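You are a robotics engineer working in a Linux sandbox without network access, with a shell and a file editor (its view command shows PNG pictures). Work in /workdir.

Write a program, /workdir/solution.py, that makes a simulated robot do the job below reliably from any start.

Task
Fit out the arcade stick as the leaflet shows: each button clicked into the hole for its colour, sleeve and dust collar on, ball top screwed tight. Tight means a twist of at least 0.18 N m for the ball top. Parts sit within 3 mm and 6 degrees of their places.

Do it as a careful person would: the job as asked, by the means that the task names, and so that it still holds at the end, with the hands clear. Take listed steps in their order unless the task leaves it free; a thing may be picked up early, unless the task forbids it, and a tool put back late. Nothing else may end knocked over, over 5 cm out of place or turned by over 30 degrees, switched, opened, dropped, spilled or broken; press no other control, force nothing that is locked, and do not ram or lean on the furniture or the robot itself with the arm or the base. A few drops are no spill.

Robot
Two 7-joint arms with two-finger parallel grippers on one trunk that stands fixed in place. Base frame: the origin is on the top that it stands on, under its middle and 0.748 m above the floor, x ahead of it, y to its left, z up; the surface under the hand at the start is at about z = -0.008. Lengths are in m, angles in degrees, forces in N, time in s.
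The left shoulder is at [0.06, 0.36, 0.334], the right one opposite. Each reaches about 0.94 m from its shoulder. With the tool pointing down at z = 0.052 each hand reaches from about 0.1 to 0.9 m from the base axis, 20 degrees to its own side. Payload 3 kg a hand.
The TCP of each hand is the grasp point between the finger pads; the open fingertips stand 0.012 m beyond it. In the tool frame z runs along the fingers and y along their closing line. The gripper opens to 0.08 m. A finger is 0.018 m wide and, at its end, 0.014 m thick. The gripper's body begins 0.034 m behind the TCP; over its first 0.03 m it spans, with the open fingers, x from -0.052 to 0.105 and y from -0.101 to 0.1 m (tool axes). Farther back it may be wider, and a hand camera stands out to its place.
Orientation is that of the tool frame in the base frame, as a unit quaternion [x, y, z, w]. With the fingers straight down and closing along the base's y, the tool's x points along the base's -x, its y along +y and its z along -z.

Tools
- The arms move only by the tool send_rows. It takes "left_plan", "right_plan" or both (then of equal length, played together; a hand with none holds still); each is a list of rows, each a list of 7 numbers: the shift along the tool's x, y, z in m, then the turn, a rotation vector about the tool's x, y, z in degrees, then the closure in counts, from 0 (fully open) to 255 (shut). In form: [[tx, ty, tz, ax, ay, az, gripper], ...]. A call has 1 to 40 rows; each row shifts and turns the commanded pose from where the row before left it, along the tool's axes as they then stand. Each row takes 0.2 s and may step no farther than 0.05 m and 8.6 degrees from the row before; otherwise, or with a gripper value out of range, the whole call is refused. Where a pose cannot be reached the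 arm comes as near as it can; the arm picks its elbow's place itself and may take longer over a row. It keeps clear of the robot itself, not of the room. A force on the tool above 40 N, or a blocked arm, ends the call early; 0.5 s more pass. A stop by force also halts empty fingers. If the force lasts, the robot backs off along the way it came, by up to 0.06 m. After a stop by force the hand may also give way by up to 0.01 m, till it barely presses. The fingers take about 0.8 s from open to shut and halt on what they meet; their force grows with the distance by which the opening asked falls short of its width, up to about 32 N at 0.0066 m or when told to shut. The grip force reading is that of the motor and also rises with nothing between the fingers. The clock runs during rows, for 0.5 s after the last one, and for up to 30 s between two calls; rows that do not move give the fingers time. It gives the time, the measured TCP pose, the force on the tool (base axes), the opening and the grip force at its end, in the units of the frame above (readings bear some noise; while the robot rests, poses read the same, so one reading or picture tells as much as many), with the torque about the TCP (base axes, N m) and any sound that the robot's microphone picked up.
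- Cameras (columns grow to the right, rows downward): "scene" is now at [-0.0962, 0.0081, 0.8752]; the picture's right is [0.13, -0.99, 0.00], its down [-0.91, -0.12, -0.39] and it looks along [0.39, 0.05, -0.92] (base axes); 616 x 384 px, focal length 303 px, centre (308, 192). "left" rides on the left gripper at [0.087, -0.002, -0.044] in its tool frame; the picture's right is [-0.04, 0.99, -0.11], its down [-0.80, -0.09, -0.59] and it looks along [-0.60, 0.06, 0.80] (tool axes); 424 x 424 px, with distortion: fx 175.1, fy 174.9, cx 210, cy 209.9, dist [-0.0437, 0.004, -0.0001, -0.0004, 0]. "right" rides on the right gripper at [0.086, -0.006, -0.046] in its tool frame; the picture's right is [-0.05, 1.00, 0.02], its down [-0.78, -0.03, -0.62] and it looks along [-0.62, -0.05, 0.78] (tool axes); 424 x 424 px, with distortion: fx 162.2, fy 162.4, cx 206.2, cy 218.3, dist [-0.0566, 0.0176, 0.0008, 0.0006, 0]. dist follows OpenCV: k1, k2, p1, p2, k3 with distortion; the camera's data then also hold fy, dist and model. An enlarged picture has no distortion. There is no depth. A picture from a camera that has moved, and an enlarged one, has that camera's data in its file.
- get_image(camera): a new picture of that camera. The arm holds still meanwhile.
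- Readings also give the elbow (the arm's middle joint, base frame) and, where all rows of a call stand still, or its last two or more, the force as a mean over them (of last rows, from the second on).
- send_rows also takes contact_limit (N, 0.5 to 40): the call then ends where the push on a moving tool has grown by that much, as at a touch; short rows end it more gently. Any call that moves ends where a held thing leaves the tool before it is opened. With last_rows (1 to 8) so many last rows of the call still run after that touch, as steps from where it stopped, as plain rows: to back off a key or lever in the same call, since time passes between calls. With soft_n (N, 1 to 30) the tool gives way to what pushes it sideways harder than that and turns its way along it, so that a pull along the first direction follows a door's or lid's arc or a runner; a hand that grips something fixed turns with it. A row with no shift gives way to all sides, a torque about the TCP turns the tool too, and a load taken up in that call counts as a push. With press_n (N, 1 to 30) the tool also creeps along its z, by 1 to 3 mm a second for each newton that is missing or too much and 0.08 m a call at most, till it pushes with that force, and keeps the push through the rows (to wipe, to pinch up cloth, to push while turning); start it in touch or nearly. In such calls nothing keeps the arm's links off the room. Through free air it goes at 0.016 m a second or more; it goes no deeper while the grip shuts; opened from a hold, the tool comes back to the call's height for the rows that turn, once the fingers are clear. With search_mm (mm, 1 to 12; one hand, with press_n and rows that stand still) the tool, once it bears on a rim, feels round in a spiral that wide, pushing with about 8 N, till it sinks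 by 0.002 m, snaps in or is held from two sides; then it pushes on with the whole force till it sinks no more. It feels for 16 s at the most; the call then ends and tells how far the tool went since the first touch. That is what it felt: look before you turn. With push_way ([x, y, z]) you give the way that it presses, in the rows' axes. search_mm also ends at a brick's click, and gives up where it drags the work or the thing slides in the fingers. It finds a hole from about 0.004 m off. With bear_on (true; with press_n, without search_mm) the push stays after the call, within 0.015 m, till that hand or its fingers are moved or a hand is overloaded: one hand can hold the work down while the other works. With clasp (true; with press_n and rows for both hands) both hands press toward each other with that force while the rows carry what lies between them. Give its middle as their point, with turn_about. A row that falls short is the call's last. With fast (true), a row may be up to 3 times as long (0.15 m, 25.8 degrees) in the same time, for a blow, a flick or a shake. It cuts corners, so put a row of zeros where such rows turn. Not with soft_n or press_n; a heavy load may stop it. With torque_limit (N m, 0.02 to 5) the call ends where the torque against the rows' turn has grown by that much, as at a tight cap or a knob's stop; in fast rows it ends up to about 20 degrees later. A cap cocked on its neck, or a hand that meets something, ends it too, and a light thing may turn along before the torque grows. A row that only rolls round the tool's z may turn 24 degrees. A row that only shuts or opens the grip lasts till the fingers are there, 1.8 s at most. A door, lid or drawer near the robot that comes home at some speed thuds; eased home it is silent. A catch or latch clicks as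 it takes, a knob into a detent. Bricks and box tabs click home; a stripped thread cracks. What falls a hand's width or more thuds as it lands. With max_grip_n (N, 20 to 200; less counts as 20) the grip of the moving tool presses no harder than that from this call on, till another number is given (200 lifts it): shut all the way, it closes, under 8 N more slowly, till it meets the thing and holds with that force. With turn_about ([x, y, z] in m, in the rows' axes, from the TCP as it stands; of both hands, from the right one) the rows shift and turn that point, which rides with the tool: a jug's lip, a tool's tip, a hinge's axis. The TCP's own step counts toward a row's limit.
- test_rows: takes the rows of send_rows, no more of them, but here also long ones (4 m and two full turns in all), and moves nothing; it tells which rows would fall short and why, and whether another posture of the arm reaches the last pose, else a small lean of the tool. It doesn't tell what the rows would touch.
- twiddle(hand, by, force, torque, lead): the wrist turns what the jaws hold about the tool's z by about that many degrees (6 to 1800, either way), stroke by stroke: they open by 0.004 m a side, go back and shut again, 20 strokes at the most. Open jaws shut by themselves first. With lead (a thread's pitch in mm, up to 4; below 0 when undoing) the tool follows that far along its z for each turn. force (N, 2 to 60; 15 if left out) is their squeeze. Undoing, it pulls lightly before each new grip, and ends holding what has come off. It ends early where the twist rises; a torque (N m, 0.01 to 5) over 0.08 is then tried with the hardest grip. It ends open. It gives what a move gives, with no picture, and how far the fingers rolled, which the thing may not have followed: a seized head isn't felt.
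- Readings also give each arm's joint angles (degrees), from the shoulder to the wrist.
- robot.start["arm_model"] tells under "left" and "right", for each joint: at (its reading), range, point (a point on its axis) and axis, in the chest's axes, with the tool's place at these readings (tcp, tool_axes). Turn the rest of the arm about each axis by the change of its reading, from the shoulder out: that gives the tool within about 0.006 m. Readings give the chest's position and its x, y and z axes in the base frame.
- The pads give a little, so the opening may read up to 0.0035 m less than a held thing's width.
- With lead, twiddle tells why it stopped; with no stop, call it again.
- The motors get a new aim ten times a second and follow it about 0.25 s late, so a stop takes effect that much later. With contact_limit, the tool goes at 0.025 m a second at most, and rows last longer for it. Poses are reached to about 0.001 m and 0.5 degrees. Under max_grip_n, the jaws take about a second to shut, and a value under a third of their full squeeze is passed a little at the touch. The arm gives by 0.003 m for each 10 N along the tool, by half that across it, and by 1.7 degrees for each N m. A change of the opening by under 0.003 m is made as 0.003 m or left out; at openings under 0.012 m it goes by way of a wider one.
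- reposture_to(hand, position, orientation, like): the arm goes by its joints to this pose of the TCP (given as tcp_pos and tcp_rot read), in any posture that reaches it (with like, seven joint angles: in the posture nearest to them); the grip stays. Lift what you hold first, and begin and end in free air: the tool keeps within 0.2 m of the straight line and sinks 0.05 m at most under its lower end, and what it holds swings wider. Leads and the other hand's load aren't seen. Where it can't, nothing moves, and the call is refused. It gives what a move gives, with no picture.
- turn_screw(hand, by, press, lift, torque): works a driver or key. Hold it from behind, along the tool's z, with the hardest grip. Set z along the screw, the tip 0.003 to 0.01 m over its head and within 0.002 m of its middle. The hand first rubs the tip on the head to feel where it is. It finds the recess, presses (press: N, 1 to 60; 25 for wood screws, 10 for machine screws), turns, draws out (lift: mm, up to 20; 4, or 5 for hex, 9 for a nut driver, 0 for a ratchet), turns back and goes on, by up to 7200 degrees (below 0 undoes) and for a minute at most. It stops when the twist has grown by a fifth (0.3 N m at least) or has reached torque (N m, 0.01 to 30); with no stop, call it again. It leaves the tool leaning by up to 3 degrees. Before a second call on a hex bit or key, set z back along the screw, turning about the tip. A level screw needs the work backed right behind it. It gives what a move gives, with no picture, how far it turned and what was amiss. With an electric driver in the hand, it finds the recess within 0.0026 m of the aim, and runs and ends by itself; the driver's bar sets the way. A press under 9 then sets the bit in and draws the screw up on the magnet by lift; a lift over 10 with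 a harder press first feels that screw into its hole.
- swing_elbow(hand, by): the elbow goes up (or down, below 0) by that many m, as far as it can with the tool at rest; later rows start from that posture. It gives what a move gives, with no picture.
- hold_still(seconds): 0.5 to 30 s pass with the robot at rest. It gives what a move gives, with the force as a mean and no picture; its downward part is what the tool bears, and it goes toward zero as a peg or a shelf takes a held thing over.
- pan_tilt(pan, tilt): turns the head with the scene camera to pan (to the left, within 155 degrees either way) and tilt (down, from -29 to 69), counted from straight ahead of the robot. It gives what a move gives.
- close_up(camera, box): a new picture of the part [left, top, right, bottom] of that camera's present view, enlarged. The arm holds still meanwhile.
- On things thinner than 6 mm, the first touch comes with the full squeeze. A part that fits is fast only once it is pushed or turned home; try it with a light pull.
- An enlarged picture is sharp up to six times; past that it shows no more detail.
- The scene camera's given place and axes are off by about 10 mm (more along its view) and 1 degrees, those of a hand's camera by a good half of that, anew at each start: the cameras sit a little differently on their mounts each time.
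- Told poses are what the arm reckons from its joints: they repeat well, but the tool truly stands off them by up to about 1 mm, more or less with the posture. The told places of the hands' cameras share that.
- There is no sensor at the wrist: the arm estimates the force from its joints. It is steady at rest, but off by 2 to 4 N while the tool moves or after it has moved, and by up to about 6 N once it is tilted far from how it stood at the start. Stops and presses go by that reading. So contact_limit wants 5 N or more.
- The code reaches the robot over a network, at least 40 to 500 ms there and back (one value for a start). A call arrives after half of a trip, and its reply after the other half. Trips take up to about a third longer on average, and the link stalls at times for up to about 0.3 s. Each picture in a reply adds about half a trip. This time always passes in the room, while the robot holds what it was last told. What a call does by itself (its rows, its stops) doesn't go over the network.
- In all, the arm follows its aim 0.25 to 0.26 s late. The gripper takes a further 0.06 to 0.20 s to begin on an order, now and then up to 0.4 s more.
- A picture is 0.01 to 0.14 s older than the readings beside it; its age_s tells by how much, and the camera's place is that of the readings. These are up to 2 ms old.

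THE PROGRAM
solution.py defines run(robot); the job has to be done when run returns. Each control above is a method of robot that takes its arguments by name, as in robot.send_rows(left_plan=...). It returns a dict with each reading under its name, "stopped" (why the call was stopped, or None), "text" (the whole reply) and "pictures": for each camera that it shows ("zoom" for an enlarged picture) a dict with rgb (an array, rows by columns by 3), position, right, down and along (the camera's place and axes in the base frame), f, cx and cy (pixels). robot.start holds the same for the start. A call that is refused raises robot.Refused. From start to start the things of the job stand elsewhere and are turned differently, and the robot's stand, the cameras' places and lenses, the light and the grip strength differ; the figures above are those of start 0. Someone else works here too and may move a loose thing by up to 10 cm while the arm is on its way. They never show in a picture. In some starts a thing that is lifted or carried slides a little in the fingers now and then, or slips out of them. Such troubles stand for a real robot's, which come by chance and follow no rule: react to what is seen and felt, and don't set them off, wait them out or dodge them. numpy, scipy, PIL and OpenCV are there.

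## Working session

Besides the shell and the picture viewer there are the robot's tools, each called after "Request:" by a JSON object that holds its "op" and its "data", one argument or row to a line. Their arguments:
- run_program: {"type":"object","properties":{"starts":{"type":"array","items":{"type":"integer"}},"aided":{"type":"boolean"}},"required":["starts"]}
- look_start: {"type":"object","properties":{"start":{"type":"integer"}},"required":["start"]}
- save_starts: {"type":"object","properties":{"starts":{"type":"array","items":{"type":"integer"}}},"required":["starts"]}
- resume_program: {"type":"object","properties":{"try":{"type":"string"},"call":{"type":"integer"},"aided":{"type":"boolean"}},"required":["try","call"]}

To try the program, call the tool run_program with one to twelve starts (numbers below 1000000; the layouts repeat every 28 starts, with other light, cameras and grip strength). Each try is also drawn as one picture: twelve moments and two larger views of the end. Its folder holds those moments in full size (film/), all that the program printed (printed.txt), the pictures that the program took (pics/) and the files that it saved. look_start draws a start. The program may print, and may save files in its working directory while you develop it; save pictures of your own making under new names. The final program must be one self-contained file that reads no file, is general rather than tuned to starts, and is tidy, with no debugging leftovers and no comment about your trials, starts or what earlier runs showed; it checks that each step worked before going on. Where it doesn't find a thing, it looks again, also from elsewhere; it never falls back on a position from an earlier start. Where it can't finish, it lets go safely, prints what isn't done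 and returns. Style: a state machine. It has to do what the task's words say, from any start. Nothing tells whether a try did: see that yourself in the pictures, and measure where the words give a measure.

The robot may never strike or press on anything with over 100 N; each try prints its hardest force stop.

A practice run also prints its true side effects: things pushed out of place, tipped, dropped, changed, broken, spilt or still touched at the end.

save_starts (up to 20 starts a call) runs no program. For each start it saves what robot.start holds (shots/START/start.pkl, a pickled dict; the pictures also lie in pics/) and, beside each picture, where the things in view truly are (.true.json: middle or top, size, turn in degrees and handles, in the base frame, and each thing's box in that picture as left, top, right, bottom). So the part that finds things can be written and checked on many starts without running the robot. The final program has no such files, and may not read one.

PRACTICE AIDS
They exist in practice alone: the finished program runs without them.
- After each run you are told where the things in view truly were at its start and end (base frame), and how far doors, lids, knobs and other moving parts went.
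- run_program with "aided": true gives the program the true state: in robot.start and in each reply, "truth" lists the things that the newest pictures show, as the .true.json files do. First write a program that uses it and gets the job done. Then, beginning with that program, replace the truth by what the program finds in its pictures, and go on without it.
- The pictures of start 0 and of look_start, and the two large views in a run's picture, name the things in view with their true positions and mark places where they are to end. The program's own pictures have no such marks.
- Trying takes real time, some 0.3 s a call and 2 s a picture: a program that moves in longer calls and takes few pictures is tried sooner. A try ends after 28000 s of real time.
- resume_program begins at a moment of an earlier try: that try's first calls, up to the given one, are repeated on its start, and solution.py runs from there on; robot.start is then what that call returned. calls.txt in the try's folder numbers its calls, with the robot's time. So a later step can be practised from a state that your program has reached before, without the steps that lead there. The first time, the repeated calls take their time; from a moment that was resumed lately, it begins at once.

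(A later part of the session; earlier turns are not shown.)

```bash
cd /workdir/dev && wc -l src/*.py && cat src/80_job.py
```

```text
    15 src/00_head.py
    46 src/10_maths.py
   115 src/20_kinematics.py
    58 src/30_view.py
   128 src/40_shapes.py
   119 src/50_fit.py
   248 src/55_find.py
    25 src/58_calibrate.py
   114 src/60_room.py
   240 src/65_arm.py
   155 src/70_plan.py
   155 src/75_grips.py
   630 src/80_job.py
  2048 total
# ---------------------------------------------------------------- the job

Step = namedtuple("Step", "kind hole")

# pan, tilt
HEAD_POSES = [(0, 66), (14, 60), (-8, 69), (24, 55)]
# yaw, pitch, distance, slant
CALIBRATION_VIEWS = [(0, 0, 0.24, 25), (-60, 25, 0.17, 40), (-130, 0, 0.17, 35), (-40, -20, 0.25, 15),
                     (40, 0, 0.16, 35), (90, 28, 0.24, 15), (150, 0, 0.17, 35)]
HOLE_ORDER = (3, 2, 1, 0, 7, 6, 5, 4)
PRESS_FORCE = 32
TIGHTENING_TORQUE = 0.3
LAST_TWIST = 6
MOST_TRIES = 20


class Job:
    """The state machine: each state does one thing, checks it, and returns the next state."""

    def __init__(self, robot):
        self.rig = Rig(robot)
        self.arms = self.rig.arms
        self.room = Room([arm.chain.shoulder for arm in self.arms])
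        self.steps = None
        self.arm = self.part = self.stance = self.overview = None
        self.last_seen = self.fasten = self.first_stroke = None
        self.avoided = []
        self.tries = self.carries = self.turned = 0
        self.ball_upright = True

    def run(self):
        state = self.make_way
        while state:
            try:
                state = state()
            except Setback as setback:
                print(f"{state.__name__}: {setback}")
                self.tries += 1
                state = self.recover if self.tries <= MOST_TRIES else self.finish

    @property
    def seat(self):
        return self.room.seat(*self.steps[0])

    def seat_of(self, part):
        return self.room.seat(*next(step for step in self.steps if step.kind == part.kind))

    # ------------------------------------------------------------ getting to know the place

    def make_way(self):
        """Raises both arms out of the scene camera's view."""
        for arm in self.arms:
            arm.move(np.array([*arm.position[:2], max(arm.position[2], 0.42)]), step=0.04)
        for arm in sorted(self.arms, key=lambda arm: arm.position[1] * arm.chain.side):
            arm.reposture(arm.parking())
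        pan, tilt = HEAD_POSES[self.tries % len(HEAD_POSES)]
        self.rig.act("pan_tilt", pan=pan, tilt=tilt)
        return self.survey

    def survey(self):
        """Finds the case and reads the leaflet, with the hand cameras if the scene camera can't."""
        room = self.room
        self.overview = self.rig.overview("scene", np.zeros(6))
        room.case = find_case(Map(self.overview, CASE_HEIGHT), {})
        if not room.case:
            raise Setback("the case isn't in sight")
        views = itertools.chain([self.overview], (self.rig.overview(arm.name, arm.fix) for arm in self.arms))
        leaflet = next(filter(None, (find_leaflet(Map(view, room.table)) for view in views)), None)
        if not leaflet:
            raise Setback("the leaflet can't be read")
        colours, room.card = leaflet
        self.steps = [Step(f"{colours[hole]} button", hole) for hole in HOLE_ORDER]
        self.steps += [Step(kind, None) for kind in ("sleeve", "collar", "ball top")]
        room.wanted = Counter(step.kind for step in self.steps)
        self.read_room()
        return self.calibrate

    def calibrate(self):
        """Looks at the case from several sides to learn its size and how the cameras really sit."""
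        room, sightings = self.room, [("scene", self.overview, self.room.case)]
        for arm in self.arms:
            middle = room.case.place(HOLES.mean(0))
            for wish in CALIBRATION_VIEWS:
                view = self.view_from(arm, middle, 0.1, wish[0] - 45 * arm.chain.side, *wish[1:])
                seen = view and find_case(Map(view, middle[2], around(middle, 0.2)), {}, arm.fingers())
                if seen:
                    sightings.append((arm.name, view, seen))
                    middle[:2] = seen.place(HOLES.mean(0))[:2]
        fixes, case, error = adjust(sightings, room.case)
        if len(sightings) < 5 or error > 0.001:
            raise Setback("the views of the case don't agree")
        for arm in self.arms:
            arm.fix = fixes.get(arm.name, arm.fix)
        self.rig.scene_fix, room.case, room.doubt = fixes["scene"], case, 0.0
        self.overview = View(self.overview.picture, self.rig.scene_fix)
        self.read_room()
        self.tries = 0
        return self.choose

    def read_room(self):
        """Enters what the overview shows into the room."""
        room = self.room
        top = Map(self.overview, room.table)
        _, room.card = find_leaflet(top) or (None, room.card)
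        room.corner, room.other_mat = find_corner(top, room.card), find_other_mat(top)
        room.parts = find_parts(self.overview, room)

    # ------------------------------------------------------------ fetching a part

    def choose(self):
        """Picks the part, the arm and the grip for the next step, or a part that has to go out of the way first."""
        self.tries += 1
        if not self.steps or self.tries > MOST_TRIES:
            return self.finish
        parts = [part for part in self.room.parts if part.kind == self.steps[0].kind and (part.score >= SURE or self.tries > 1)]
        options = self.ways_to_take(parts) or self.ways_to_take(
            [other for part in parts for other in parts_in_the_way(self.arms, self.room, part, self.seat)])
        for _, stance, part in sorted(options, key=lambda option: option[0])[:12]:
            self.use(stance.arm)
            if stance.arm.can_reach(stance.low, stance.rotation):
                self.stance, self.part = stance, part
                return self.approach
        if options:
            return self.choose
        for part in parts:
            part.score = min(part.score, SURE - 0.1)
        return self.recover

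    def ways_to_take(self, parts):
        options = []
        for part in parts:
            takes, direct = plan_fetch(self.arms, self.room, part, self.seat_of(part))
            extra = 10 * (not direct) + 30 * (part.score < SURE)
            options += [(take.cost + extra + (take.arm is not self.arm) + self.dislike(take), take, part) for take in takes]
        return options

    def approach(self):
        """Goes over the part and sees where it is now."""
        arm, stance, room, expected = self.stance.arm, self.stance, self.room, self.part
        self.last_seen = expected.position
        self.use(arm)
        self.avoided.append(stance)
        try:
            self.travel(stance.joints)
        except Refusal:
            return self.choose
        arm.set_opening(stance.opening)
        view = arm.look(expected.position, 0.06)
        fresh = self.note_parts(view, expected.position, 0.07, expected)
        near = [part for part in fresh if part.kind == expected.kind and norm(part.position - expected.position) < 0.015]
        if not near:
            self.note_parts(arm.look(expected.position, 0.14), expected.position, 0.16)
            return self.choose
        self.part = near[0]
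        low = stance.low + grip_point(self.part, stance.rotation, room) - grip_point(expected, stance.rotation, room)
        planner = Planner(arm, room, arm.asked_opening, without=self.part)
        if self.part.axis @ expected.axis < 0.98 or planner.hand_gaps(planner.hand, low, stance.rotation).min() < 0.0005:
            return self.choose
        if not arm.can_slide(low, stance.rotation):
            return self.choose
        self.stance = stance._replace(low=low, high=stance.high + (low - stance.low) * (1, 1, 0))
        return self.grasp

    def grasp(self):
        """Lowers the fingers round the part, shuts them and lifts."""
        arm, stance, part = self.arm, self.stance, self.part
        over = self.room.support(part.position) + part.scale * BALL.height + 0.005 - lowest_tip(stance.rotation)[2]
        way = stance.high - stance.low
        arm.move(stance.low + way * min(1.0, (over - stance.low[2]) / way[2]), stance.rotation, 0.005, contact_limit=10)
        if not self.lower(stance.low, 0.003):
            raise Setback(f"the hand met something on its way down to the {part.kind}")
        arm.set_opening(0)
        if not 0.6 * part.shape.width < arm.opening < 2 * part.radius + 0.001:
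            raise Setback(f"the fingers didn't get the {part.kind}")
        arm.hold(part)
        self.avoided.pop()
        self.room.parts.remove(part)
        self.carries = 0
        arm.move(stance.high, stance.rotation, step=0.012)
        return self.carry

    def search(self):
        """Looks for a missing part with the hand cameras, first where the scene camera can't see."""
        room, kind = self.room, self.steps[0].kind
        x, y = np.meshgrid(np.arange(BEHIND, 0.8, 0.025), np.arange(-0.4, 0.8, 0.025))
        cells = np.stack([x.ravel(), y.ravel(), np.full(x.size, room.table + 0.008)], 1)
        cells = cells[distances(cells, room.furniture() + [room.case_solid()]).min(1) > 0.005]
        middle = room.case.position if self.last_seen is None else self.last_seen
        chance = np.where(self.is_overseen(cells), 0.03, 1.0)
        chance *= np.exp(-(norm(cells - middle) / 0.3) ** 2)
        chance += sum(norm(cells - part.position) < 0.03 for part in room.parts if part.kind == kind)
        for _ in range(16):
            if any(part.kind == kind and part.score >= SURE for part in room.parts):
                break
            cell = cells[np.argmax(np.exp(-(norm(cells[:, None] - cells) / 0.08) ** 2) @ chance * chance ** 0.3)]
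            chance[norm(cells - cell) < 0.03] *= 0.1
            towards_case = np.degrees(np.arctan2(*(room.case.position - cell)[1::-1]))
            for arm in self.nearest_arms(cell):
                view = self.view_from(arm, cell, 0.13, towards_case, 0, 0.22, 20)
                if view:
                    self.note_parts(view, cell, 0.17)
                    seen = view.holds(view.project(cells), 25) & room.in_sight(view.origin, cells, [room.case_solid()])
                    chance[seen & (norm(cells - cell) < 0.13)] *= 0.01
                    break
        self.ball_upright &= self.seat.shape is not BALL
        return self.choose

    def inspect_ball(self):
        """Looks at the loose ball top from all round; it stands upright if there is no clear sign of its bore."""
        for ball in [part for part in self.room.parts if part.shape is BALL]:
            signs = [(1, -UP)]
            for arm, yaw in itertools.product(self.nearest_arms(ball.position), range(-150, 180, 60)):
                view = self.view_from(arm, ball.position, 0.035, yaw - 15 * arm.chain.side, 0, 0.16, 62)
                signs += signs_of_bore(view, ball, arm.fingers()) if view else []
                clearness, bore = max(signs, key=lambda sign: sign[0])
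                if clearness > 2.5:
                    break
            ball.axes = self.room.ball_axes = axes_along(-bore)
            self.ball_upright = ball.tilt < UPRIGHT
        return self.choose

    # ------------------------------------------------------------ fitting a part

    def carry(self):
        """Brings the part over its seat, if this grip can seat it."""
        arm = self.arm
        self.carries += 1
        if not self.check_grip() or abs(arm.held.axis[1]) > 0.06 or abs(upright_pitch(arm.held)) > 42:
            return self.set_down
        if arm.held.kind != self.seat.kind or self.carries > 3 or arm.held.shape is BALL and not self.ball_upright:
            return self.set_down
        places = seating_stances(arm, self.room, arm.held, self.seat)
        return self.insert if self.bring(places) else self.set_down

    def insert(self):
        """Lines the part up with its seat by sight and lowers it by touch."""
        arm, room, rotation = self.arm, self.room, self.stance.rotation
        planned = self.seat.position
        self.look_at_case(self.seat.position)
        if norm(self.seat.position - planned) > 0.006:
            return self.carry
        seat, entry = self.seat, entry_height(self.seat, room)
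        for gap in (0.005, 0.002):
            if not self.check_grip() or arm.carried().tilt > 2.5:
                raise Setback(f"the {seat.kind} has slid in the fingers")
            aim = np.array([*seat.position[:2], entry + gap]) - rotation @ arm.held.foot
            arm.move(aim, rotation, step=0.005, contact_limit=10)
        low = release_point(arm.held, seat, rotation, room)
        low[:2] = aim[:2]
        if seat.shape is BALL:
            arm.feel(low - 0.003 * UP)
            return self.catch_thread
        self.rig.heard_snap = False
        if not self.lower(low, 0.0012):
            arm.play([arm.aim] * 3, press_n=6, search_mm=3, push_way=(-UP @ rotation).tolist())
            if arm.carried().foot[2] > entry - 0.004:
                raise Setback(f"the {seat.kind} didn't find its seat")
        self.let_go()
        return self.check_seat

    def check_seat(self):
        """Sees whether the part has come to rest in its seat."""
        if not self.is_seated(self.arm.look(self.seat.position, 0.035), self.arm.fingers()):
            raise Setback(f"the {self.seat.kind} isn't seen in its seat")
        return self.press if self.seat.shape is BUTTON else self.tick_off

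    def press(self):
        """Pushes the button home with the shut fingers, little by little, till it clicks."""
        arm, self.fasten = self.arm, self.press
        crown = self.seat.position + UP * (self.seat.height / 2 + UNCLICKED)
        arm.set_opening(0)
        self.go_over(lambda rotation: crown - lowest_tip(rotation))
        arm.move(self.stance.low + 0.003 * UP, self.stance.rotation, step=0.005, contact_limit=10)
        unloaded, push = arm.reading("contact_force")[2], 0
        arm.feel(self.stance.low - 0.001 * UP)
        while not self.rig.heard_snap and push < PRESS_FORCE and arm.aim[0][2] > self.stance.low[2] - 0.016:
            stopped = arm.play(arm.line(arm.aim[0] - 0.0015 * UP, None, 0.0006))
            push = PRESS_FORCE if stopped else arm.reading("contact_force")[2] - unloaded
        home = self.rig.heard_snap or (push >= PRESS_FORCE and abs(arm.position[2] + UNCLICKED - self.stance.low[2]) < 0.001)
        arm.rise(self.stance.high[2])
        if not home:
            self.fasten = None
            raise Setback("the button didn't click")
        return self.tick_off

    def catch_thread(self):
        """Turns the ball top, still held, till a light pull shows that it is on the thread."""
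        arm, pivot = self.arm, self.seat.position
        planner = Planner(arm, self.room, arm.opening)
        for _ in range(2):
            arm.play(arm.arc(pivot, planner.free_turn(arm.joints, pivot, -30), 8, 0.0005))
            self.turned = planner.free_turn(arm.joints, pivot, 90)
< truncated lines 308-341 >
...urn self.stroke

    def stroke(self):
        """Turns the open hand back, grips, and turns the ball top on till the stroke ends or it resists."""
        arm, pivot = self.arm, self.seat.position
        if self.turned > 2 * 360 * THREAD_LENGTH / THREAD_LEAD:
            raise Setback("the ball top doesn't get tight")
        planner = Planner(arm, self.room, self.stance.opening)
        arm.play(arm.arc(pivot, planner.free_turn(arm.joints, pivot, -STROKE / (1 if self.first_stroke else 2)), 8.5))
        arm.set_opening(0)
        if arm.opening < 0.6 * BALL.width:
            self.fasten = None
            raise Setback("the ball top isn't on the shaft")
        stroke, before = max(0, planner.free_turn(arm.joints, pivot, STROKE + LAST_TWIST) - LAST_TWIST), arm.rotation
        resisted = arm.play(arm.arc(pivot, stroke, 8.5, THREAD_LEAD * stroke / 360), torque_limit=TIGHTENING_TORQUE + 0.05)
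        self.turned += max(angle_between(before, arm.rotation), 20)
        if resisted:
            return self.tighten
        arm.set_opening(self.stance.opening)
        self.first_stroke = self.first_stroke or (stroke, arm.reading("elbow"))
        if stroke > max(20, 0.6 * self.first_stroke[0]) and norm(arm.reading("elbow") - self.first_stroke[1]) < 0.06:
            return self.stroke
        if self.first_stroke[0] <= 20:
            self.avoided.append(self.stance)
        arm.rise(self.stance.high[2])
        return self.screw

    def tighten(self):
        """Twists the ball top slowly, and reads that twist from what goes when the fingers open."""
        arm = self.arm
        arm.play(arm.arc(self.seat.position, LAST_TWIST, 1))
        twist = arm.reading("moment")[2]
        arm.set_opening(self.stance.opening)
        if twist - arm.reading("moment")[2] < TIGHTENING_TORQUE:
            return self.stroke
        arm.rise(self.stance.high[2])
        return self.check_seat

    def tick_off(self):
        kind, hole = self.steps.pop(0)
        if hole is None:
            self.room.on_shaft.append(kind)
        else:
            self.room.case.fitted[hole] = KINDS[kind][1]
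        self.room.wanted[kind] -= 1
        self.tries, self.avoided, self.last_seen, self.fasten = 0, [], None, None
        print(f"fitted: {kind}")
        return self.choose

    def set_down(self):
        """Stands the part on a free spot, as upright as the hand can, to take it anew."""
        arm, room, held = self.arm, self.room, self.arm.held
        planner = Planner(arm, room, approach_opening(held))
        wished = upright_pitch(held)
        pitches = sorted({float(np.clip(wished, -limit, limit)) for limit in range(0, 64, 3)}, key=abs)[::-1]
        awaited = [part for part in room.parts if part.kind == self.steps[0].kind != held.kind]
        spots = [spot for spot in free_spots(room) if all(norm(spot - part.position) > 0.22 for part in awaited)]
        spots = spots[:30:3] + spots[30::12] + (list(room.case.place(PLATE_SPOTS)) if held.shape is COLLAR else [])
        for pitch, spot in itertools.product(pitches, spots):
            def aim(rotation):
                turned = held.moved(0, rotation)
                return spot + UP * turned.depth() - turned.position

            places = stances(planner, [pitch], aim, room.case.position[2] + CARRY_HEIGHT, range(0, 360, 30))
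            standing = Part(held.kind, held.scale, spot + UP * held.height / 2)
            if places and plan_fetch(self.arms, room, standing, self.seat_of(held))[1] and self.bring(places):
                break
        else:
            raise Setback(f"there is no place to set the {held.kind} down")
        if not arm.feel(self.stance.low + 0.012 * UP, 0.004):
            arm.feel(self.stance.low - 0.004 * UP)
        self.let_go()
        self.note_parts(arm.look(spot, 0.08), spot, 0.09)
        return self.inspect_ball if self.seat.shape is BALL else self.choose

    # ------------------------------------------------------------ trouble and the end

    def recover(self):
        """Gets the hand up and clear, and finds out what has become of the part."""
        arm, room = self.arm, self.room
        if room.doubt:
            self.arm = None
            return self.make_way
        if arm:
            arm.play([arm.aim] * 2)
            if arm.held and arm.opening < 0.6 * arm.held.shape.width:
                self.last_seen, arm.held = arm.position, None
            if not arm.held and arm.opening > arm.asked_opening + 0.003:
                arm.set_opening(arm.opening + 0.008)
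            arm.rise(max(room.case.position[2] + CARRY_HEIGHT, self.stance.high[2] if self.stance else 0))
            if arm.held:
                return self.carry
        self.look_over()
        if arm and (self.fasten or self.is_seated(self.overview)):
            self.use(arm)
            room.parts = [part for part in room.parts if norm(part.position - self.seat.position) > 0.01]
            return self.fasten or {BUTTON: self.press, BALL: self.screw}.get(self.seat.shape, self.tick_off)
        return self.search

    def finish(self):
        """Puts down what is held, takes the hands away and tells what isn't done."""
        for act in (self.set_down, self.lay_down, self.withdraw, self.withdraw):
            try:
                if self.arm and (self.arm.held or act == self.withdraw):
                    act()
            except Setback as setback:
                print(f"finish: {setback}")
        if self.steps is None:
            print("not done: nothing was fitted")
        for kind, hole in self.steps or []:
            print(f"not done: {kind}" + ("" if hole is None else f" in hole {hole + 1}"))

    def lay_down(self):
        """Lowers the held part onto whatever is under it."""
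        self.stance = self.stance._replace(high=self.arm.position, rotation=self.arm.rotation)
        for level in np.arange(self.arm.position[2], self.room.table, -0.05):
            if self.arm.feel(np.array([*self.stance.high[:2], level - 0.05]), 0.003):
                break
        self.let_go()

    def withdraw(self):
        self.use(None)

    # ------------------------------------------------------------ moving

    def use(self, arm):
        """Makes an arm the working one, after the other has been parked."""
        if self.arm and self.arm is not arm:
            self.travel(self.arm.parking())
        self.arm = arm

    def nearest_arms(self, point):
        """The arms, first the one that reaches a point with more ease."""
        return sorted(self.arms, key=lambda arm: abs(norm((point - arm.chain.shoulder)[:2]) - 0.55))

    def travel(self, joints):
        """Takes the working arm to a posture by a clear way, and by another if the robot refuses that."""
        arm = self.arm
        planner = Planner(arm, self.room, arm.opening)
        for _ in range(4):
            for posture in planner.route(arm.joints, joints):
                try:
                    arm.reposture(posture)
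                except Refusal:
                    pose = arm.chain.forward(posture)[:2]
                    if planner.slide(arm.joints, [pose]) is None or not arm.can_slide(*pose):
                        arm.refused = np.vstack([arm.refused, posture])
                        break
                    arm.move(*pose)
            else:
                return
            if np.allclose(posture, joints):
                break
        raise Refusal("the robot finds no way there")

    def bring(self, places):
        """Takes the hand over one of the stances, in straight lines if it can; returns whether there was one."""
        arm = self.arm
        if not places:
            return False
        planner = Planner(arm, self.room, arm.opening)
        places = sorted(places, key=lambda place: place.cost + self.dislike(place) + angle_between(place.rotation, arm.rotation) / 90)
        good = [place for place in places if place.cost < places[0].cost + 2]
        for rise, place in itertools.product((0, 0.035, 0.1), good[:6]):
            level = max(arm.position[2], place.high[2]) + rise
            poses = [(np.array([*arm.position[:2], level]), arm.rotation), (np.array([*place.high[:2], level]), place.rotation),
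                     (place.high, place.rotation)]
            run = planner.slide(arm.joints, poses)
            if run is None:
                continue
            down, _ = arm.chain.follow(run[-1:], place.low, place.rotation)
            if planner.strain(down) < planner.strain(place.joints[None]) + 1.5:
                for position, rotation in poses:
                    if norm(position - arm.position) > 0.003 or angle_between(rotation, arm.rotation) > 2:
                        arm.move(position, rotation)
                break
        else:
            place = places[0]
            self.travel(place.joints)
        self.stance = place
        if not arm.can_slide(place.low, place.rotation):
            self.avoided.append(place)
            arm.out_of_reach.append((place.low, place.rotation))
            raise Setback("the arm can't go down there")
        return True

    def go_over(self, aim):
        """Takes the empty hand over aim(rotation), as upright as it can be there."""
        planner = Planner(self.arm, self.room, self.arm.opening)
        hover = self.seat.position[2] + self.seat.height / 2 + 0.035
        if not any(self.bring(stances(planner, pitches, aim, hover)) for pitches in PITCH_TIERS):
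            raise Setback(f"the hand can't get at the {self.seat.kind}")

    def lower(self, point, step):
        """Lowers the hand by touch, past light brushes; returns whether it got to the point."""
        for _ in range(3):
            level = self.arm.position[2]
            if not self.arm.feel(point, step) or self.arm.position[2] < point[2] + 0.002:
                return True
            if self.arm.position[2] > level - 0.0007:
                break
        return False

    def dislike(self, stance):
        """Extra cost for stances like those that have failed in this step."""
        return 4 * sum(other.arm is stance.arm and norm(other.low - stance.low) < 0.02
                       and angle_between(other.rotation, stance.rotation) < 25 for other in self.avoided) ** 2

    def let_go(self):
        arm = self.arm
        self.last_seen = arm.position
        arm.set_opening(arm.opening + 0.008)
        arm.held = None
        arm.move(self.stance.high, self.stance.rotation, step=0.01)

    # ------------------------------------------------------------ looking

    def look_over(self):
        """Parks the arms and finds the case and the loose parts anew from above."""
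        room = self.room
        self.use(None)
        self.overview = self.rig.overview("scene", self.rig.scene_fix)
        self.follow_case(find_case(Map(self.overview, room.case.position[2]), room.case.fitted), self.overview)
        hidden = [part for part in room.parts if not self.is_overseen(part.position + circle(part.radius + 0.01, 8)).all()]
        room.parts = surest(find_parts(self.overview, room) + hidden, room.wanted)

    def is_overseen(self, points):
        """Whether the scene camera sees points past the case and the parked arms."""
        screens = [self.room.case_solid()] + [solid for arm in self.arms for solid in arm.solids(arm.parking())]
        return self.room.in_sight(self.overview.origin, points, screens)

    def view_from(self, arm, point, radius, *wish):
        """A close-up of a point from about the wished side, or None if the arm can't see it."""
        joints = Planner(arm, self.room, FULL_OPENING).viewpoint(point + UP * (0.005 + self.room.doubt), *wish)
        if joints is None:
            return None
        self.use(arm)
        try:
            self.travel(joints)
        except Refusal:
            return None
        if arm.asked_opening < FULL_OPENING:
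            arm.set_opening(FULL_OPENING)
        return arm.look(point, radius)

    def note_parts(self, view, middle, radius, expected=None):
        """Brings the room's parts up to date with a hand camera's view; returns those that it shows."""
        room = self.room
        fresh = find_parts(view, room, around(middle, radius), self.arm.fingers(), expected)

        def trust(part):
            if part in fresh:
                return part.score + (part.score >= SURE)
            return part.score - 0.3 * (norm(part.position - middle) < 0.7 * radius)

        old = [part for part in room.parts if part is not expected and trust(part) > SURE - 0.3]
        room.parts = surest(fresh + old, room.wanted, trust)
        return [part for part in room.parts if part in fresh]

    def look_at_case(self, point):
        """Measures the case anew near a point, and looks farther if it has been moved."""
        arm, case = self.arm, self.room.case
        point = np.array([*point[:2], case.position[2]])
        seen = fit(arm.look(point, 0.085), case, CASE_SLACK, (0.005, 0.002, 0.001), arm.fingers())
        if seen.score > 0.55:
            self.room.case = seen
            return
        view = arm.look(point, 0.25)
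        if not self.follow_case(find_case(Map(view, point[2], around(point, 0.3)), case.fitted, arm.fingers()), view):
            raise Setback("the case isn't where it was")

    def follow_case(self, seen, view):
        """Takes over the place of the case as it was seen; returns whether it was seen."""
        case = self.room.case
        if seen and norm(seen.rim() - case.rim())[:2].max() > 0.004:
            moved = copy.copy(case)
            moved.position = view.on_level(view.project(seen.position), case.position[2])
            moved.axes = spin(UP, np.arctan2(seen.axes[1, 0], seen.axes[0, 0]))
            self.room.case = fit(view, moved, CASE_SLACK, (0.005, 0.002, 0.001))
        return seen is not None

    def check_grip(self):
        """Sees how the part sits in the fingers now; returns whether that could be made out."""
        arm = self.arm
        if arm.opening < 0.6 * arm.held.shape.width:
            raise Setback(f"the {arm.held.kind} has left the fingers")
        part, hiders = arm.carried(), arm.fingers()
        view = arm.look(part.position, 0.032)
        best = fit(view, part, (0.0003, 0.0005, 0.0005, 0.2, 0.2, 0), (0.0015, 0.001), hiders, arm.rotation)
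        slid = fit(view, part, (0.003, 0.0007, 0.004, 1, 6, 1), (0.01, 0.004, 0.002, 0.001, 0.001), hiders, arm.rotation)
        if slid.score > best.score + 0.1:
            best = slid
        if best.score > 0.55:
            arm.hold(best)
        return best.score > 0.55

    def is_seated(self, view, hiders=()):
        """Whether a view shows the step's part in its seat."""
        part = self.seat.moved(UP * UNCLICKED / 2 * (self.seat.shape is BUTTON))
        seen = fit(view, part, (0.0005, 0.0005, 0.002, 0.5, 0.5, 0), (0.004, 0.002, 0.001), hiders)
        return seen.score > 0.55 and norm(seen.position - part.position) < 0.0025


def run(robot):
    Job(robot).run()
```

```bash
cd /workdir/dev && sed -n 305,345p src/80_job.py; cat src/40_shapes.py src/50_fit.py
```

```text
    def screw(self):
        """Sets the open fingers round the ball top, in a posture that leaves room to turn."""
        thread_left = self.seat.scale * max(0.0, THREAD_LENGTH - THREAD_LEAD * self.turned / 360)
        planned = self.seat.position
        options = [stance for arm in self.arms for stance in turning_stances(arm, self.room, self.seat.moved(UP * thread_left))]
        if not options:
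            raise Setback("no hand can get at the ball top")
        stance = min(options, key=lambda stance: stance.cost + 2 * (stance.arm is not self.arm) + self.dislike(stance))
        self.use(stance.arm)
        self.avoided.append(stance)
        self.travel(stance.joints)
        self.arm.set_opening(stance.opening)
        self.look_at_case(planned)
        shift = self.seat.position - planned
        self.stance = stance._replace(low=stance.low + shift, high=stance.high + shift)
        self.arm.move(self.stance.high)
        if not self.lower(self.stance.low, 0.004):
            raise Setback("the hand met something on its way down to the ball top")
        self.avoided.pop()
        self.first_stroke = None
        return self.stroke

    def stroke(self):
        """Turns the open hand back, grips, and turns the ball top on till the stroke ends or it resists."""
        arm, pivot = self.arm, self.seat.position
        if self.turned > 2 * 360 * THREAD_LENGTH / THREAD_LEAD:
            raise Setback("the ball top doesn't get tight")
        planner = Planner(arm, self.room, self.stance.opening)
        arm.play(arm.arc(pivot, planner.free_turn(arm.joints, pivot, -STROKE / (1 if self.first_stroke else 2)), 8.5))
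        arm.set_opening(0)
        if arm.opening < 0.6 * BALL.width:
            self.fasten = None
            raise Setback("the ball top isn't on the shaft")
        stroke, before = max(0, planner.free_turn(arm.joints, pivot, STROKE + LAST_TWIST) - LAST_TWIST), arm.rotation
        resisted = arm.play(arm.arc(pivot, stroke, 8.5, THREAD_LEAD * stroke / 360), torque_limit=TIGHTENING_TORQUE + 0.05)
        self.turned += max(angle_between(before, arm.rotation), 20)
        if resisted:
            return self.tighten
        arm.set_opening(self.stance.opening)
        self.first_stroke = self.first_stroke or (stroke, arm.reading("elbow"))
# ---------------------------------------------------------------- the kit
# Sizes are nominal; the kit's scale is measured on the case.

HUES = {"red": 357.0, "yellow": 42.0, "green": 130.0, "blue": 219.0, "purple": 271.0}
COLOURS = ("red", "yellow", "green", "blue")

CASE_HALF = np.array([0.145, 0.088])
CASE_HEIGHT = 0.05
CASE_CORNER = 0.014
HOLE_RADIUS = 0.015
FAR_ROW = np.array([(-0.0018, 0.0188, 0), (0.037, 0.0316, 0), (0.077, 0.0316, 0), (0.1148, 0.0206, 0)])
HOLES = np.concatenate([FAR_ROW, FAR_ROW + (-0.005, -0.042, 0)])
STRIPE = np.array([(x, y, 0) for x in (-0.1175, 0.028) for y in (-0.0663, -0.0609)])
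SHAFT = np.array([-0.088, 0.0, 0.0])
SHAFT_RADIUS = 0.0045
SHAFT_SHOULDER = 0.026
SHAFT_HEIGHT = 0.034
THREAD_LENGTH = SHAFT_HEIGHT - SHAFT_SHOULDER
THREAD_LEAD = 0.001
BUTTON_BODY = 0.018
UNCLICKED = 0.0013
BALL_CENTRE = 0.0153


def circle(radius, count=48):
    angle = (np.arange(count) + 0.5) * 2 * np.pi / count
    return radius * np.stack([np.cos(angle), np.sin(angle), 0 * angle], 1)


class Shape:
    """A body of revolution, made of convex pieces that are given as rings (radius, height).

    rims are the sharp rings on its end faces, rests the tilts other than upright that it can lie at;
    width is the jaws' gap when it is held, and grips are the TCP's heights, the firmest first.
    """

    def __init__(self, pieces, rims, rests, width, grips):
        self.rims, self.rests, self.width, self.grips = rims, rests, width, grips
        self.rings = np.concatenate(pieces)
        self.radius, self.height = self.rings.max(0)
        self.pieces = [np.concatenate([circle(r) + h * UP for r, h in piece]) for piece in pieces]


BUTTON = Shape([[(0.0131, 0), (0.0147, 0.0024), (0.0147, BUTTON_BODY)],
                [(0.0166, BUTTON_BODY), (0.0166, 0.0202), (0.0153, 0.0212)],
                [(0.012, 0.0212), (0.012, 0.0258), (0.006, 0.0273)]],
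               rims=[(0.012, 0.0258), (0.0131, 0)], rests=[83.5, 180], width=0.0332, grips=(0.0253, 0.0283, 0.0338))
SLEEVE = Shape([[(0.0068, 0), (0.0068, 0.0256)]],
               rims=[(0.0049, 0), (0.0049, 0.0256)], rests=[90], width=0.0136, grips=(0.0235, 0.027, 0.031))
COLLAR = Shape([[(0.019, 0), (0.019, 0.002)], [(0.0108, 0.002), (0.0108, 0.011)]],
               rims=[(0.0072, 0), (0.0072, 0.011), (0.0108, 0.011)], rests=[180], width=0.0216, grips=(0.016, 0.018, 0.019))
BALL = Shape([[(0.0175 * np.sin(a), BALL_CENTRE - 0.0175 * np.cos(a)) for a in np.linspace(0.507, 3.1, 24)]],
             rims=[(0.0033, 0)], rests=[], width=0.035, grips=(0.019, 0.023))
KINDS = {**{f"{colour} button": (BUTTON, colour) for colour in COLOURS},
         "sleeve": (SLEEVE, "dark"), "collar": (COLLAR, "dark"), "ball top": (BALL, "purple")}


class Part:
    """A loose part; its frame has z along the axis and the origin in the middle."""

    least_share = 0.55

    def __init__(self, kind, scale, position, axes=np.eye(3)):
        self.kind, self.scale, self.position, self.axes = kind, scale, np.array(position), axes
        self.shape, self.look = KINDS[kind]
        self.radius, self.height = scale * self.shape.radius, scale * self.shape.height
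        self.score = 0.0

    @property
    def axis(self):
        return self.axes[:, 2]

    @property
    def tilt(self):
        return np.degrees(np.arccos(np.clip(self.axis[2], -1, 1)))

    @property
    def foot(self):
        return self.position - self.axis * self.height / 2

    def depth(self):
        """How far its lowest point is under its middle."""
        radius, height = self.scale * self.shape.rings.T
        return np.max(radius * norm(self.axis[:2]) - (height - self.height / 2) * self.axis[2])

    def pieces(self):
        return [(self.foot + self.scale * piece @ self.axes.T, self.look) for piece in self.shape.pieces]

    def marks(self, eye):
        """The rims that face an eye."""
        rims = [(self.foot + self.scale * (circle(r) + h * UP) @ self.axes.T, h) for r, h in self.shape.rims]
        return [(rim, "rim") for rim, h in rims if unit(eye - rim[0]) @ self.axis * (1 if h else -1) > 0.3]

    def moved(self, shift, turn=np.eye(3)):
        """The same part after a turn about the origin and a shift."""
        return Part(self.kind, self.scale, shift + turn @ self.position, turn @ self.axes)


class Case:
    """The case; its frame lies in the plate, x from the shaft to the holes."""

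    least_share = 0.2

    def __init__(self, position, axes, scale):
        self.position, self.axes, self.scale = position, axes, scale
        self.fitted = {}
        self.score = 0.0

    def place(self, nominal):
        return self.position + self.scale * np.asarray(nominal) @ self.axes.T

    def rim(self):
        corners = circle(CASE_CORNER, 24)
        return self.place(corners + np.sign(corners) * [*(CASE_HALF - CASE_CORNER), 0])

    def block(self):
        return np.concatenate([self.rim(), self.rim() - self.scale * CASE_HEIGHT * UP])

    def covers(self, point, border=0.0):
        return np.all(np.abs((point - self.position) @ self.axes)[:2] < self.scale * CASE_HALF + border)

    def pieces(self):
        return [(self.place(piece + HOLES[index] - BUTTON_BODY * UP), colour)
                for index, colour in self.fitted.items() for piece in BUTTON.pieces[1:]]

    def marks(self, eye):
        holes = [circle(HOLE_RADIUS) + hole for index, hole in enumerate(HOLES) if index not in self.fitted]
        return [(self.rim(), "light"), (self.place(STRIPE), "dark")] + [(self.place(hole), "hole") for hole in holes]
# ---------------------------------------------------------------- fitting outlines

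QUARTER_TURN = np.array([[0.0, -1.0], [1.0, 0.0]])


def likeness(rgb, look):
    """How much colours resemble a look; it drops by 1 or more across a clear border."""
    rgb = np.asarray(rgb, np.float32)
    if look not in HUES:
        return np.log(rgb.max(-1) + 4) * (2.5 if look == "light" else -2.5)
    angles = np.radians(HUES[look] - np.array([0, 120, 240], np.float32))
    along, across = rgb @ np.cos(angles), rgb @ np.sin(angles)
    return 4 * np.maximum(along - 0.8 * np.abs(across), 0) / (rgb.max(-1) + 8)


def hull(pixels):
    """Indices of the convex hull and the outward normals of its sides."""
    index = cv2.convexHull(pixels.astype(np.float32), returnPoints=False)[:, 0]
    return index, unit(np.roll(pixels[index], -1, 0) - pixels[index]) @ QUARTER_TURN


def inside(pixels, cloud, border):
    if np.any(pixels.min(0) > cloud.max(0) + border) or np.any(pixels.max(0) < cloud.min(0) - border):
        return np.zeros(len(pixels), bool)
    index, normals = hull(cloud)
    return np.all(pixels @ normals.T - dot(cloud[index], normals) < border, axis=1)


def outline(view, body, hiders):
    """Visible points of a body's outline as (points, normals, look), and their share of the whole."""
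    pieces, marks = body.pieces(), body.marks(view.origin)
    clouds = [view.project(points) for points, _ in pieces + marks]
    hiders = [view.project(points) for points in hiders]
    runs, whole = [], 0
    for number, ((points, look), cloud) in enumerate(zip(pieces + marks, clouds)):
        index, normals = hull(cloud)
        corners = points[index]
        sides = np.roll(corners, -1, 0) - corners
        ends = np.cumsum(norm(sides))
        at = np.linspace(0, ends[-1], int(150 * np.sqrt(ends[-1])), endpoint=False)
        side = np.searchsorted(ends, at, "right")
        spots = corners[side] + sides[side] - unit(sides[side]) * (ends[side] - at)[:, None]
        pixels, keep = view.project(spots), np.ones(len(spots), bool)
        for other in clouds[:len(pieces)]:
            if number < len(pieces) and other is not cloud:
                keep &= ~inside(pixels, other, 0.5)
        whole += keep.sum()
        keep &= view.holds(pixels, 4)
        for other in hiders:
            keep &= ~inside(pixels, other, 3)
        if keep.any():
            runs.append((spots[keep], normals[side][keep], look))
    return runs, sum(len(run[0]) for run in runs) / whole


def edge_peaks(view, points, normals, look, steps):
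    """Along each normal, the strength of every edge that suits the look, and its offset in pixels."""
    steps = np.arange(steps[0] - 3, steps[-1] + 3.1, 0.5)
    lines = view.project(points)[:, None] + normals[:, None] * steps[:, None]
    along = normals[:, None] @ QUARTER_TURN * 0.0009 / np.median(view.pixel_size(points))
    profile = np.mean([sample(view.smooth, lines + s * along) for s in np.linspace(-1, 1, 7)], 0)
    slope = norm(profile[:, 6:-4] - profile[:, 4:-6])
    before, here, after = slope[:, :-2], slope[:, 1:-1], slope[:, 2:]
    strength = here * ((here > before) & (here >= after) & (here > 1.2 + 0.025 * profile[:, 6:-6].max(-1)))
    if look != "rim":
        like = likeness(profile, look)
        strength *= np.clip(like[:, 1:-11] - like[:, 11:-1] + 0.3, 0, 1)
    strength /= strength.max(1, keepdims=True) + 1e-6
    if look == "hole":
        strength = (strength > 0.45) * (np.cumsum(strength[:, ::-1] > 0.45, 1)[:, ::-1] == 1) * 1.0
    bend = np.minimum(before - 2 * here + after, -1e-6)
    return strength, steps[6:-6] + np.clip(0.25 * (before - after) / bend, -0.25, 0.25)


def best_shift(strength, normals, span, blur):
    """The shift in the picture that lays the most of an outline on edges."""
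    support = cv2.dilate(np.sqrt(strength), np.ones((1, 2 * int(blur) + 1), np.uint8))
    support = cv2.GaussianBlur(support, (0, 1), blur)
    grid = np.linspace(-span, span, 2 * int(span / blur) + 1)
    shifts = np.stack(np.meshgrid(grid, grid), -1).reshape(-1, 2)
    shifts = shifts[norm(shifts) <= span]
    votes = np.take_along_axis(support, np.rint(2 * (normals @ shifts.T + span)).astype(int), 1).mean(0)
    return shifts[np.argmax(votes - 0.03 * norm(shifts) / span)]


def fit(view, body, slack, reaches, hiders=(), frame=np.eye(3)):
    """A copy of the body moved onto its outline in the view, scored by the share of it that is matched.

    slack tells how far it may be off: three shifts (m) and three turns (degrees) in the frame's axes.
    """
    start, body = body, copy.copy(body)
    slack = np.array([*slack[:3], *np.radians(slack[3:])])
    moved = np.zeros(6)
    for reach in reaches:
        runs, share = outline(view, body, hiders)
        if share < 0.15:
            body.score = 0.0
            break
        points, normals = (np.concatenate([run[i] for run in runs]) for i in (0, 1))
        size = view.pixel_size(points)
        noise, span = 0.00015 + 0.5 * size, np.ceil(reach / np.median(size)) + 1
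        strength, offsets = map(np.concatenate, zip(*[edge_peaks(view, *run, (-span, span)) for run in runs]))
        expected = normals @ best_shift(strength, normals, span, max(1.0, np.median(noise / size)))
        nearness = np.exp(-2 * ((offsets - expected[:, None]) / min(span, 0.003 / np.median(size))) ** 2)
        pick = np.arange(len(points)), np.argmax(strength * nearness, 1)
        edge, found = view.project(points) + normals * offsets[pick][:, None], strength[pick] > 0
        planes = unit(np.cross(view.ray(edge), view.ray(edge + normals @ QUARTER_TURN)))
        gap = dot(planes, points - view.origin)
        J = np.hstack([planes @ frame, np.cross(points - body.position, planes) @ frame]) * slack
        miss = (offsets[pick] - expected) * size
        for width in np.geomspace(min(reach, 0.002), 0.0003, 5):
            weight = found / (1 + (miss / np.maximum(width, noise)) ** 2) ** 2 / (1.5 * noise) ** 2
            step = -np.linalg.solve(J.T * weight @ J + np.eye(6), J.T * weight @ gap + moved)
            miss = gap + J @ step
        moved += step
        body.position = start.position + frame @ (moved * slack)[:3]
        body.axes = Rotation.from_rotvec(frame @ (moved * slack)[3:]).as_matrix() @ start.axes
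        body.score = np.mean(found & (np.abs(miss) < 2 * noise)) * min(1.0, share / body.least_share)
    return body
```

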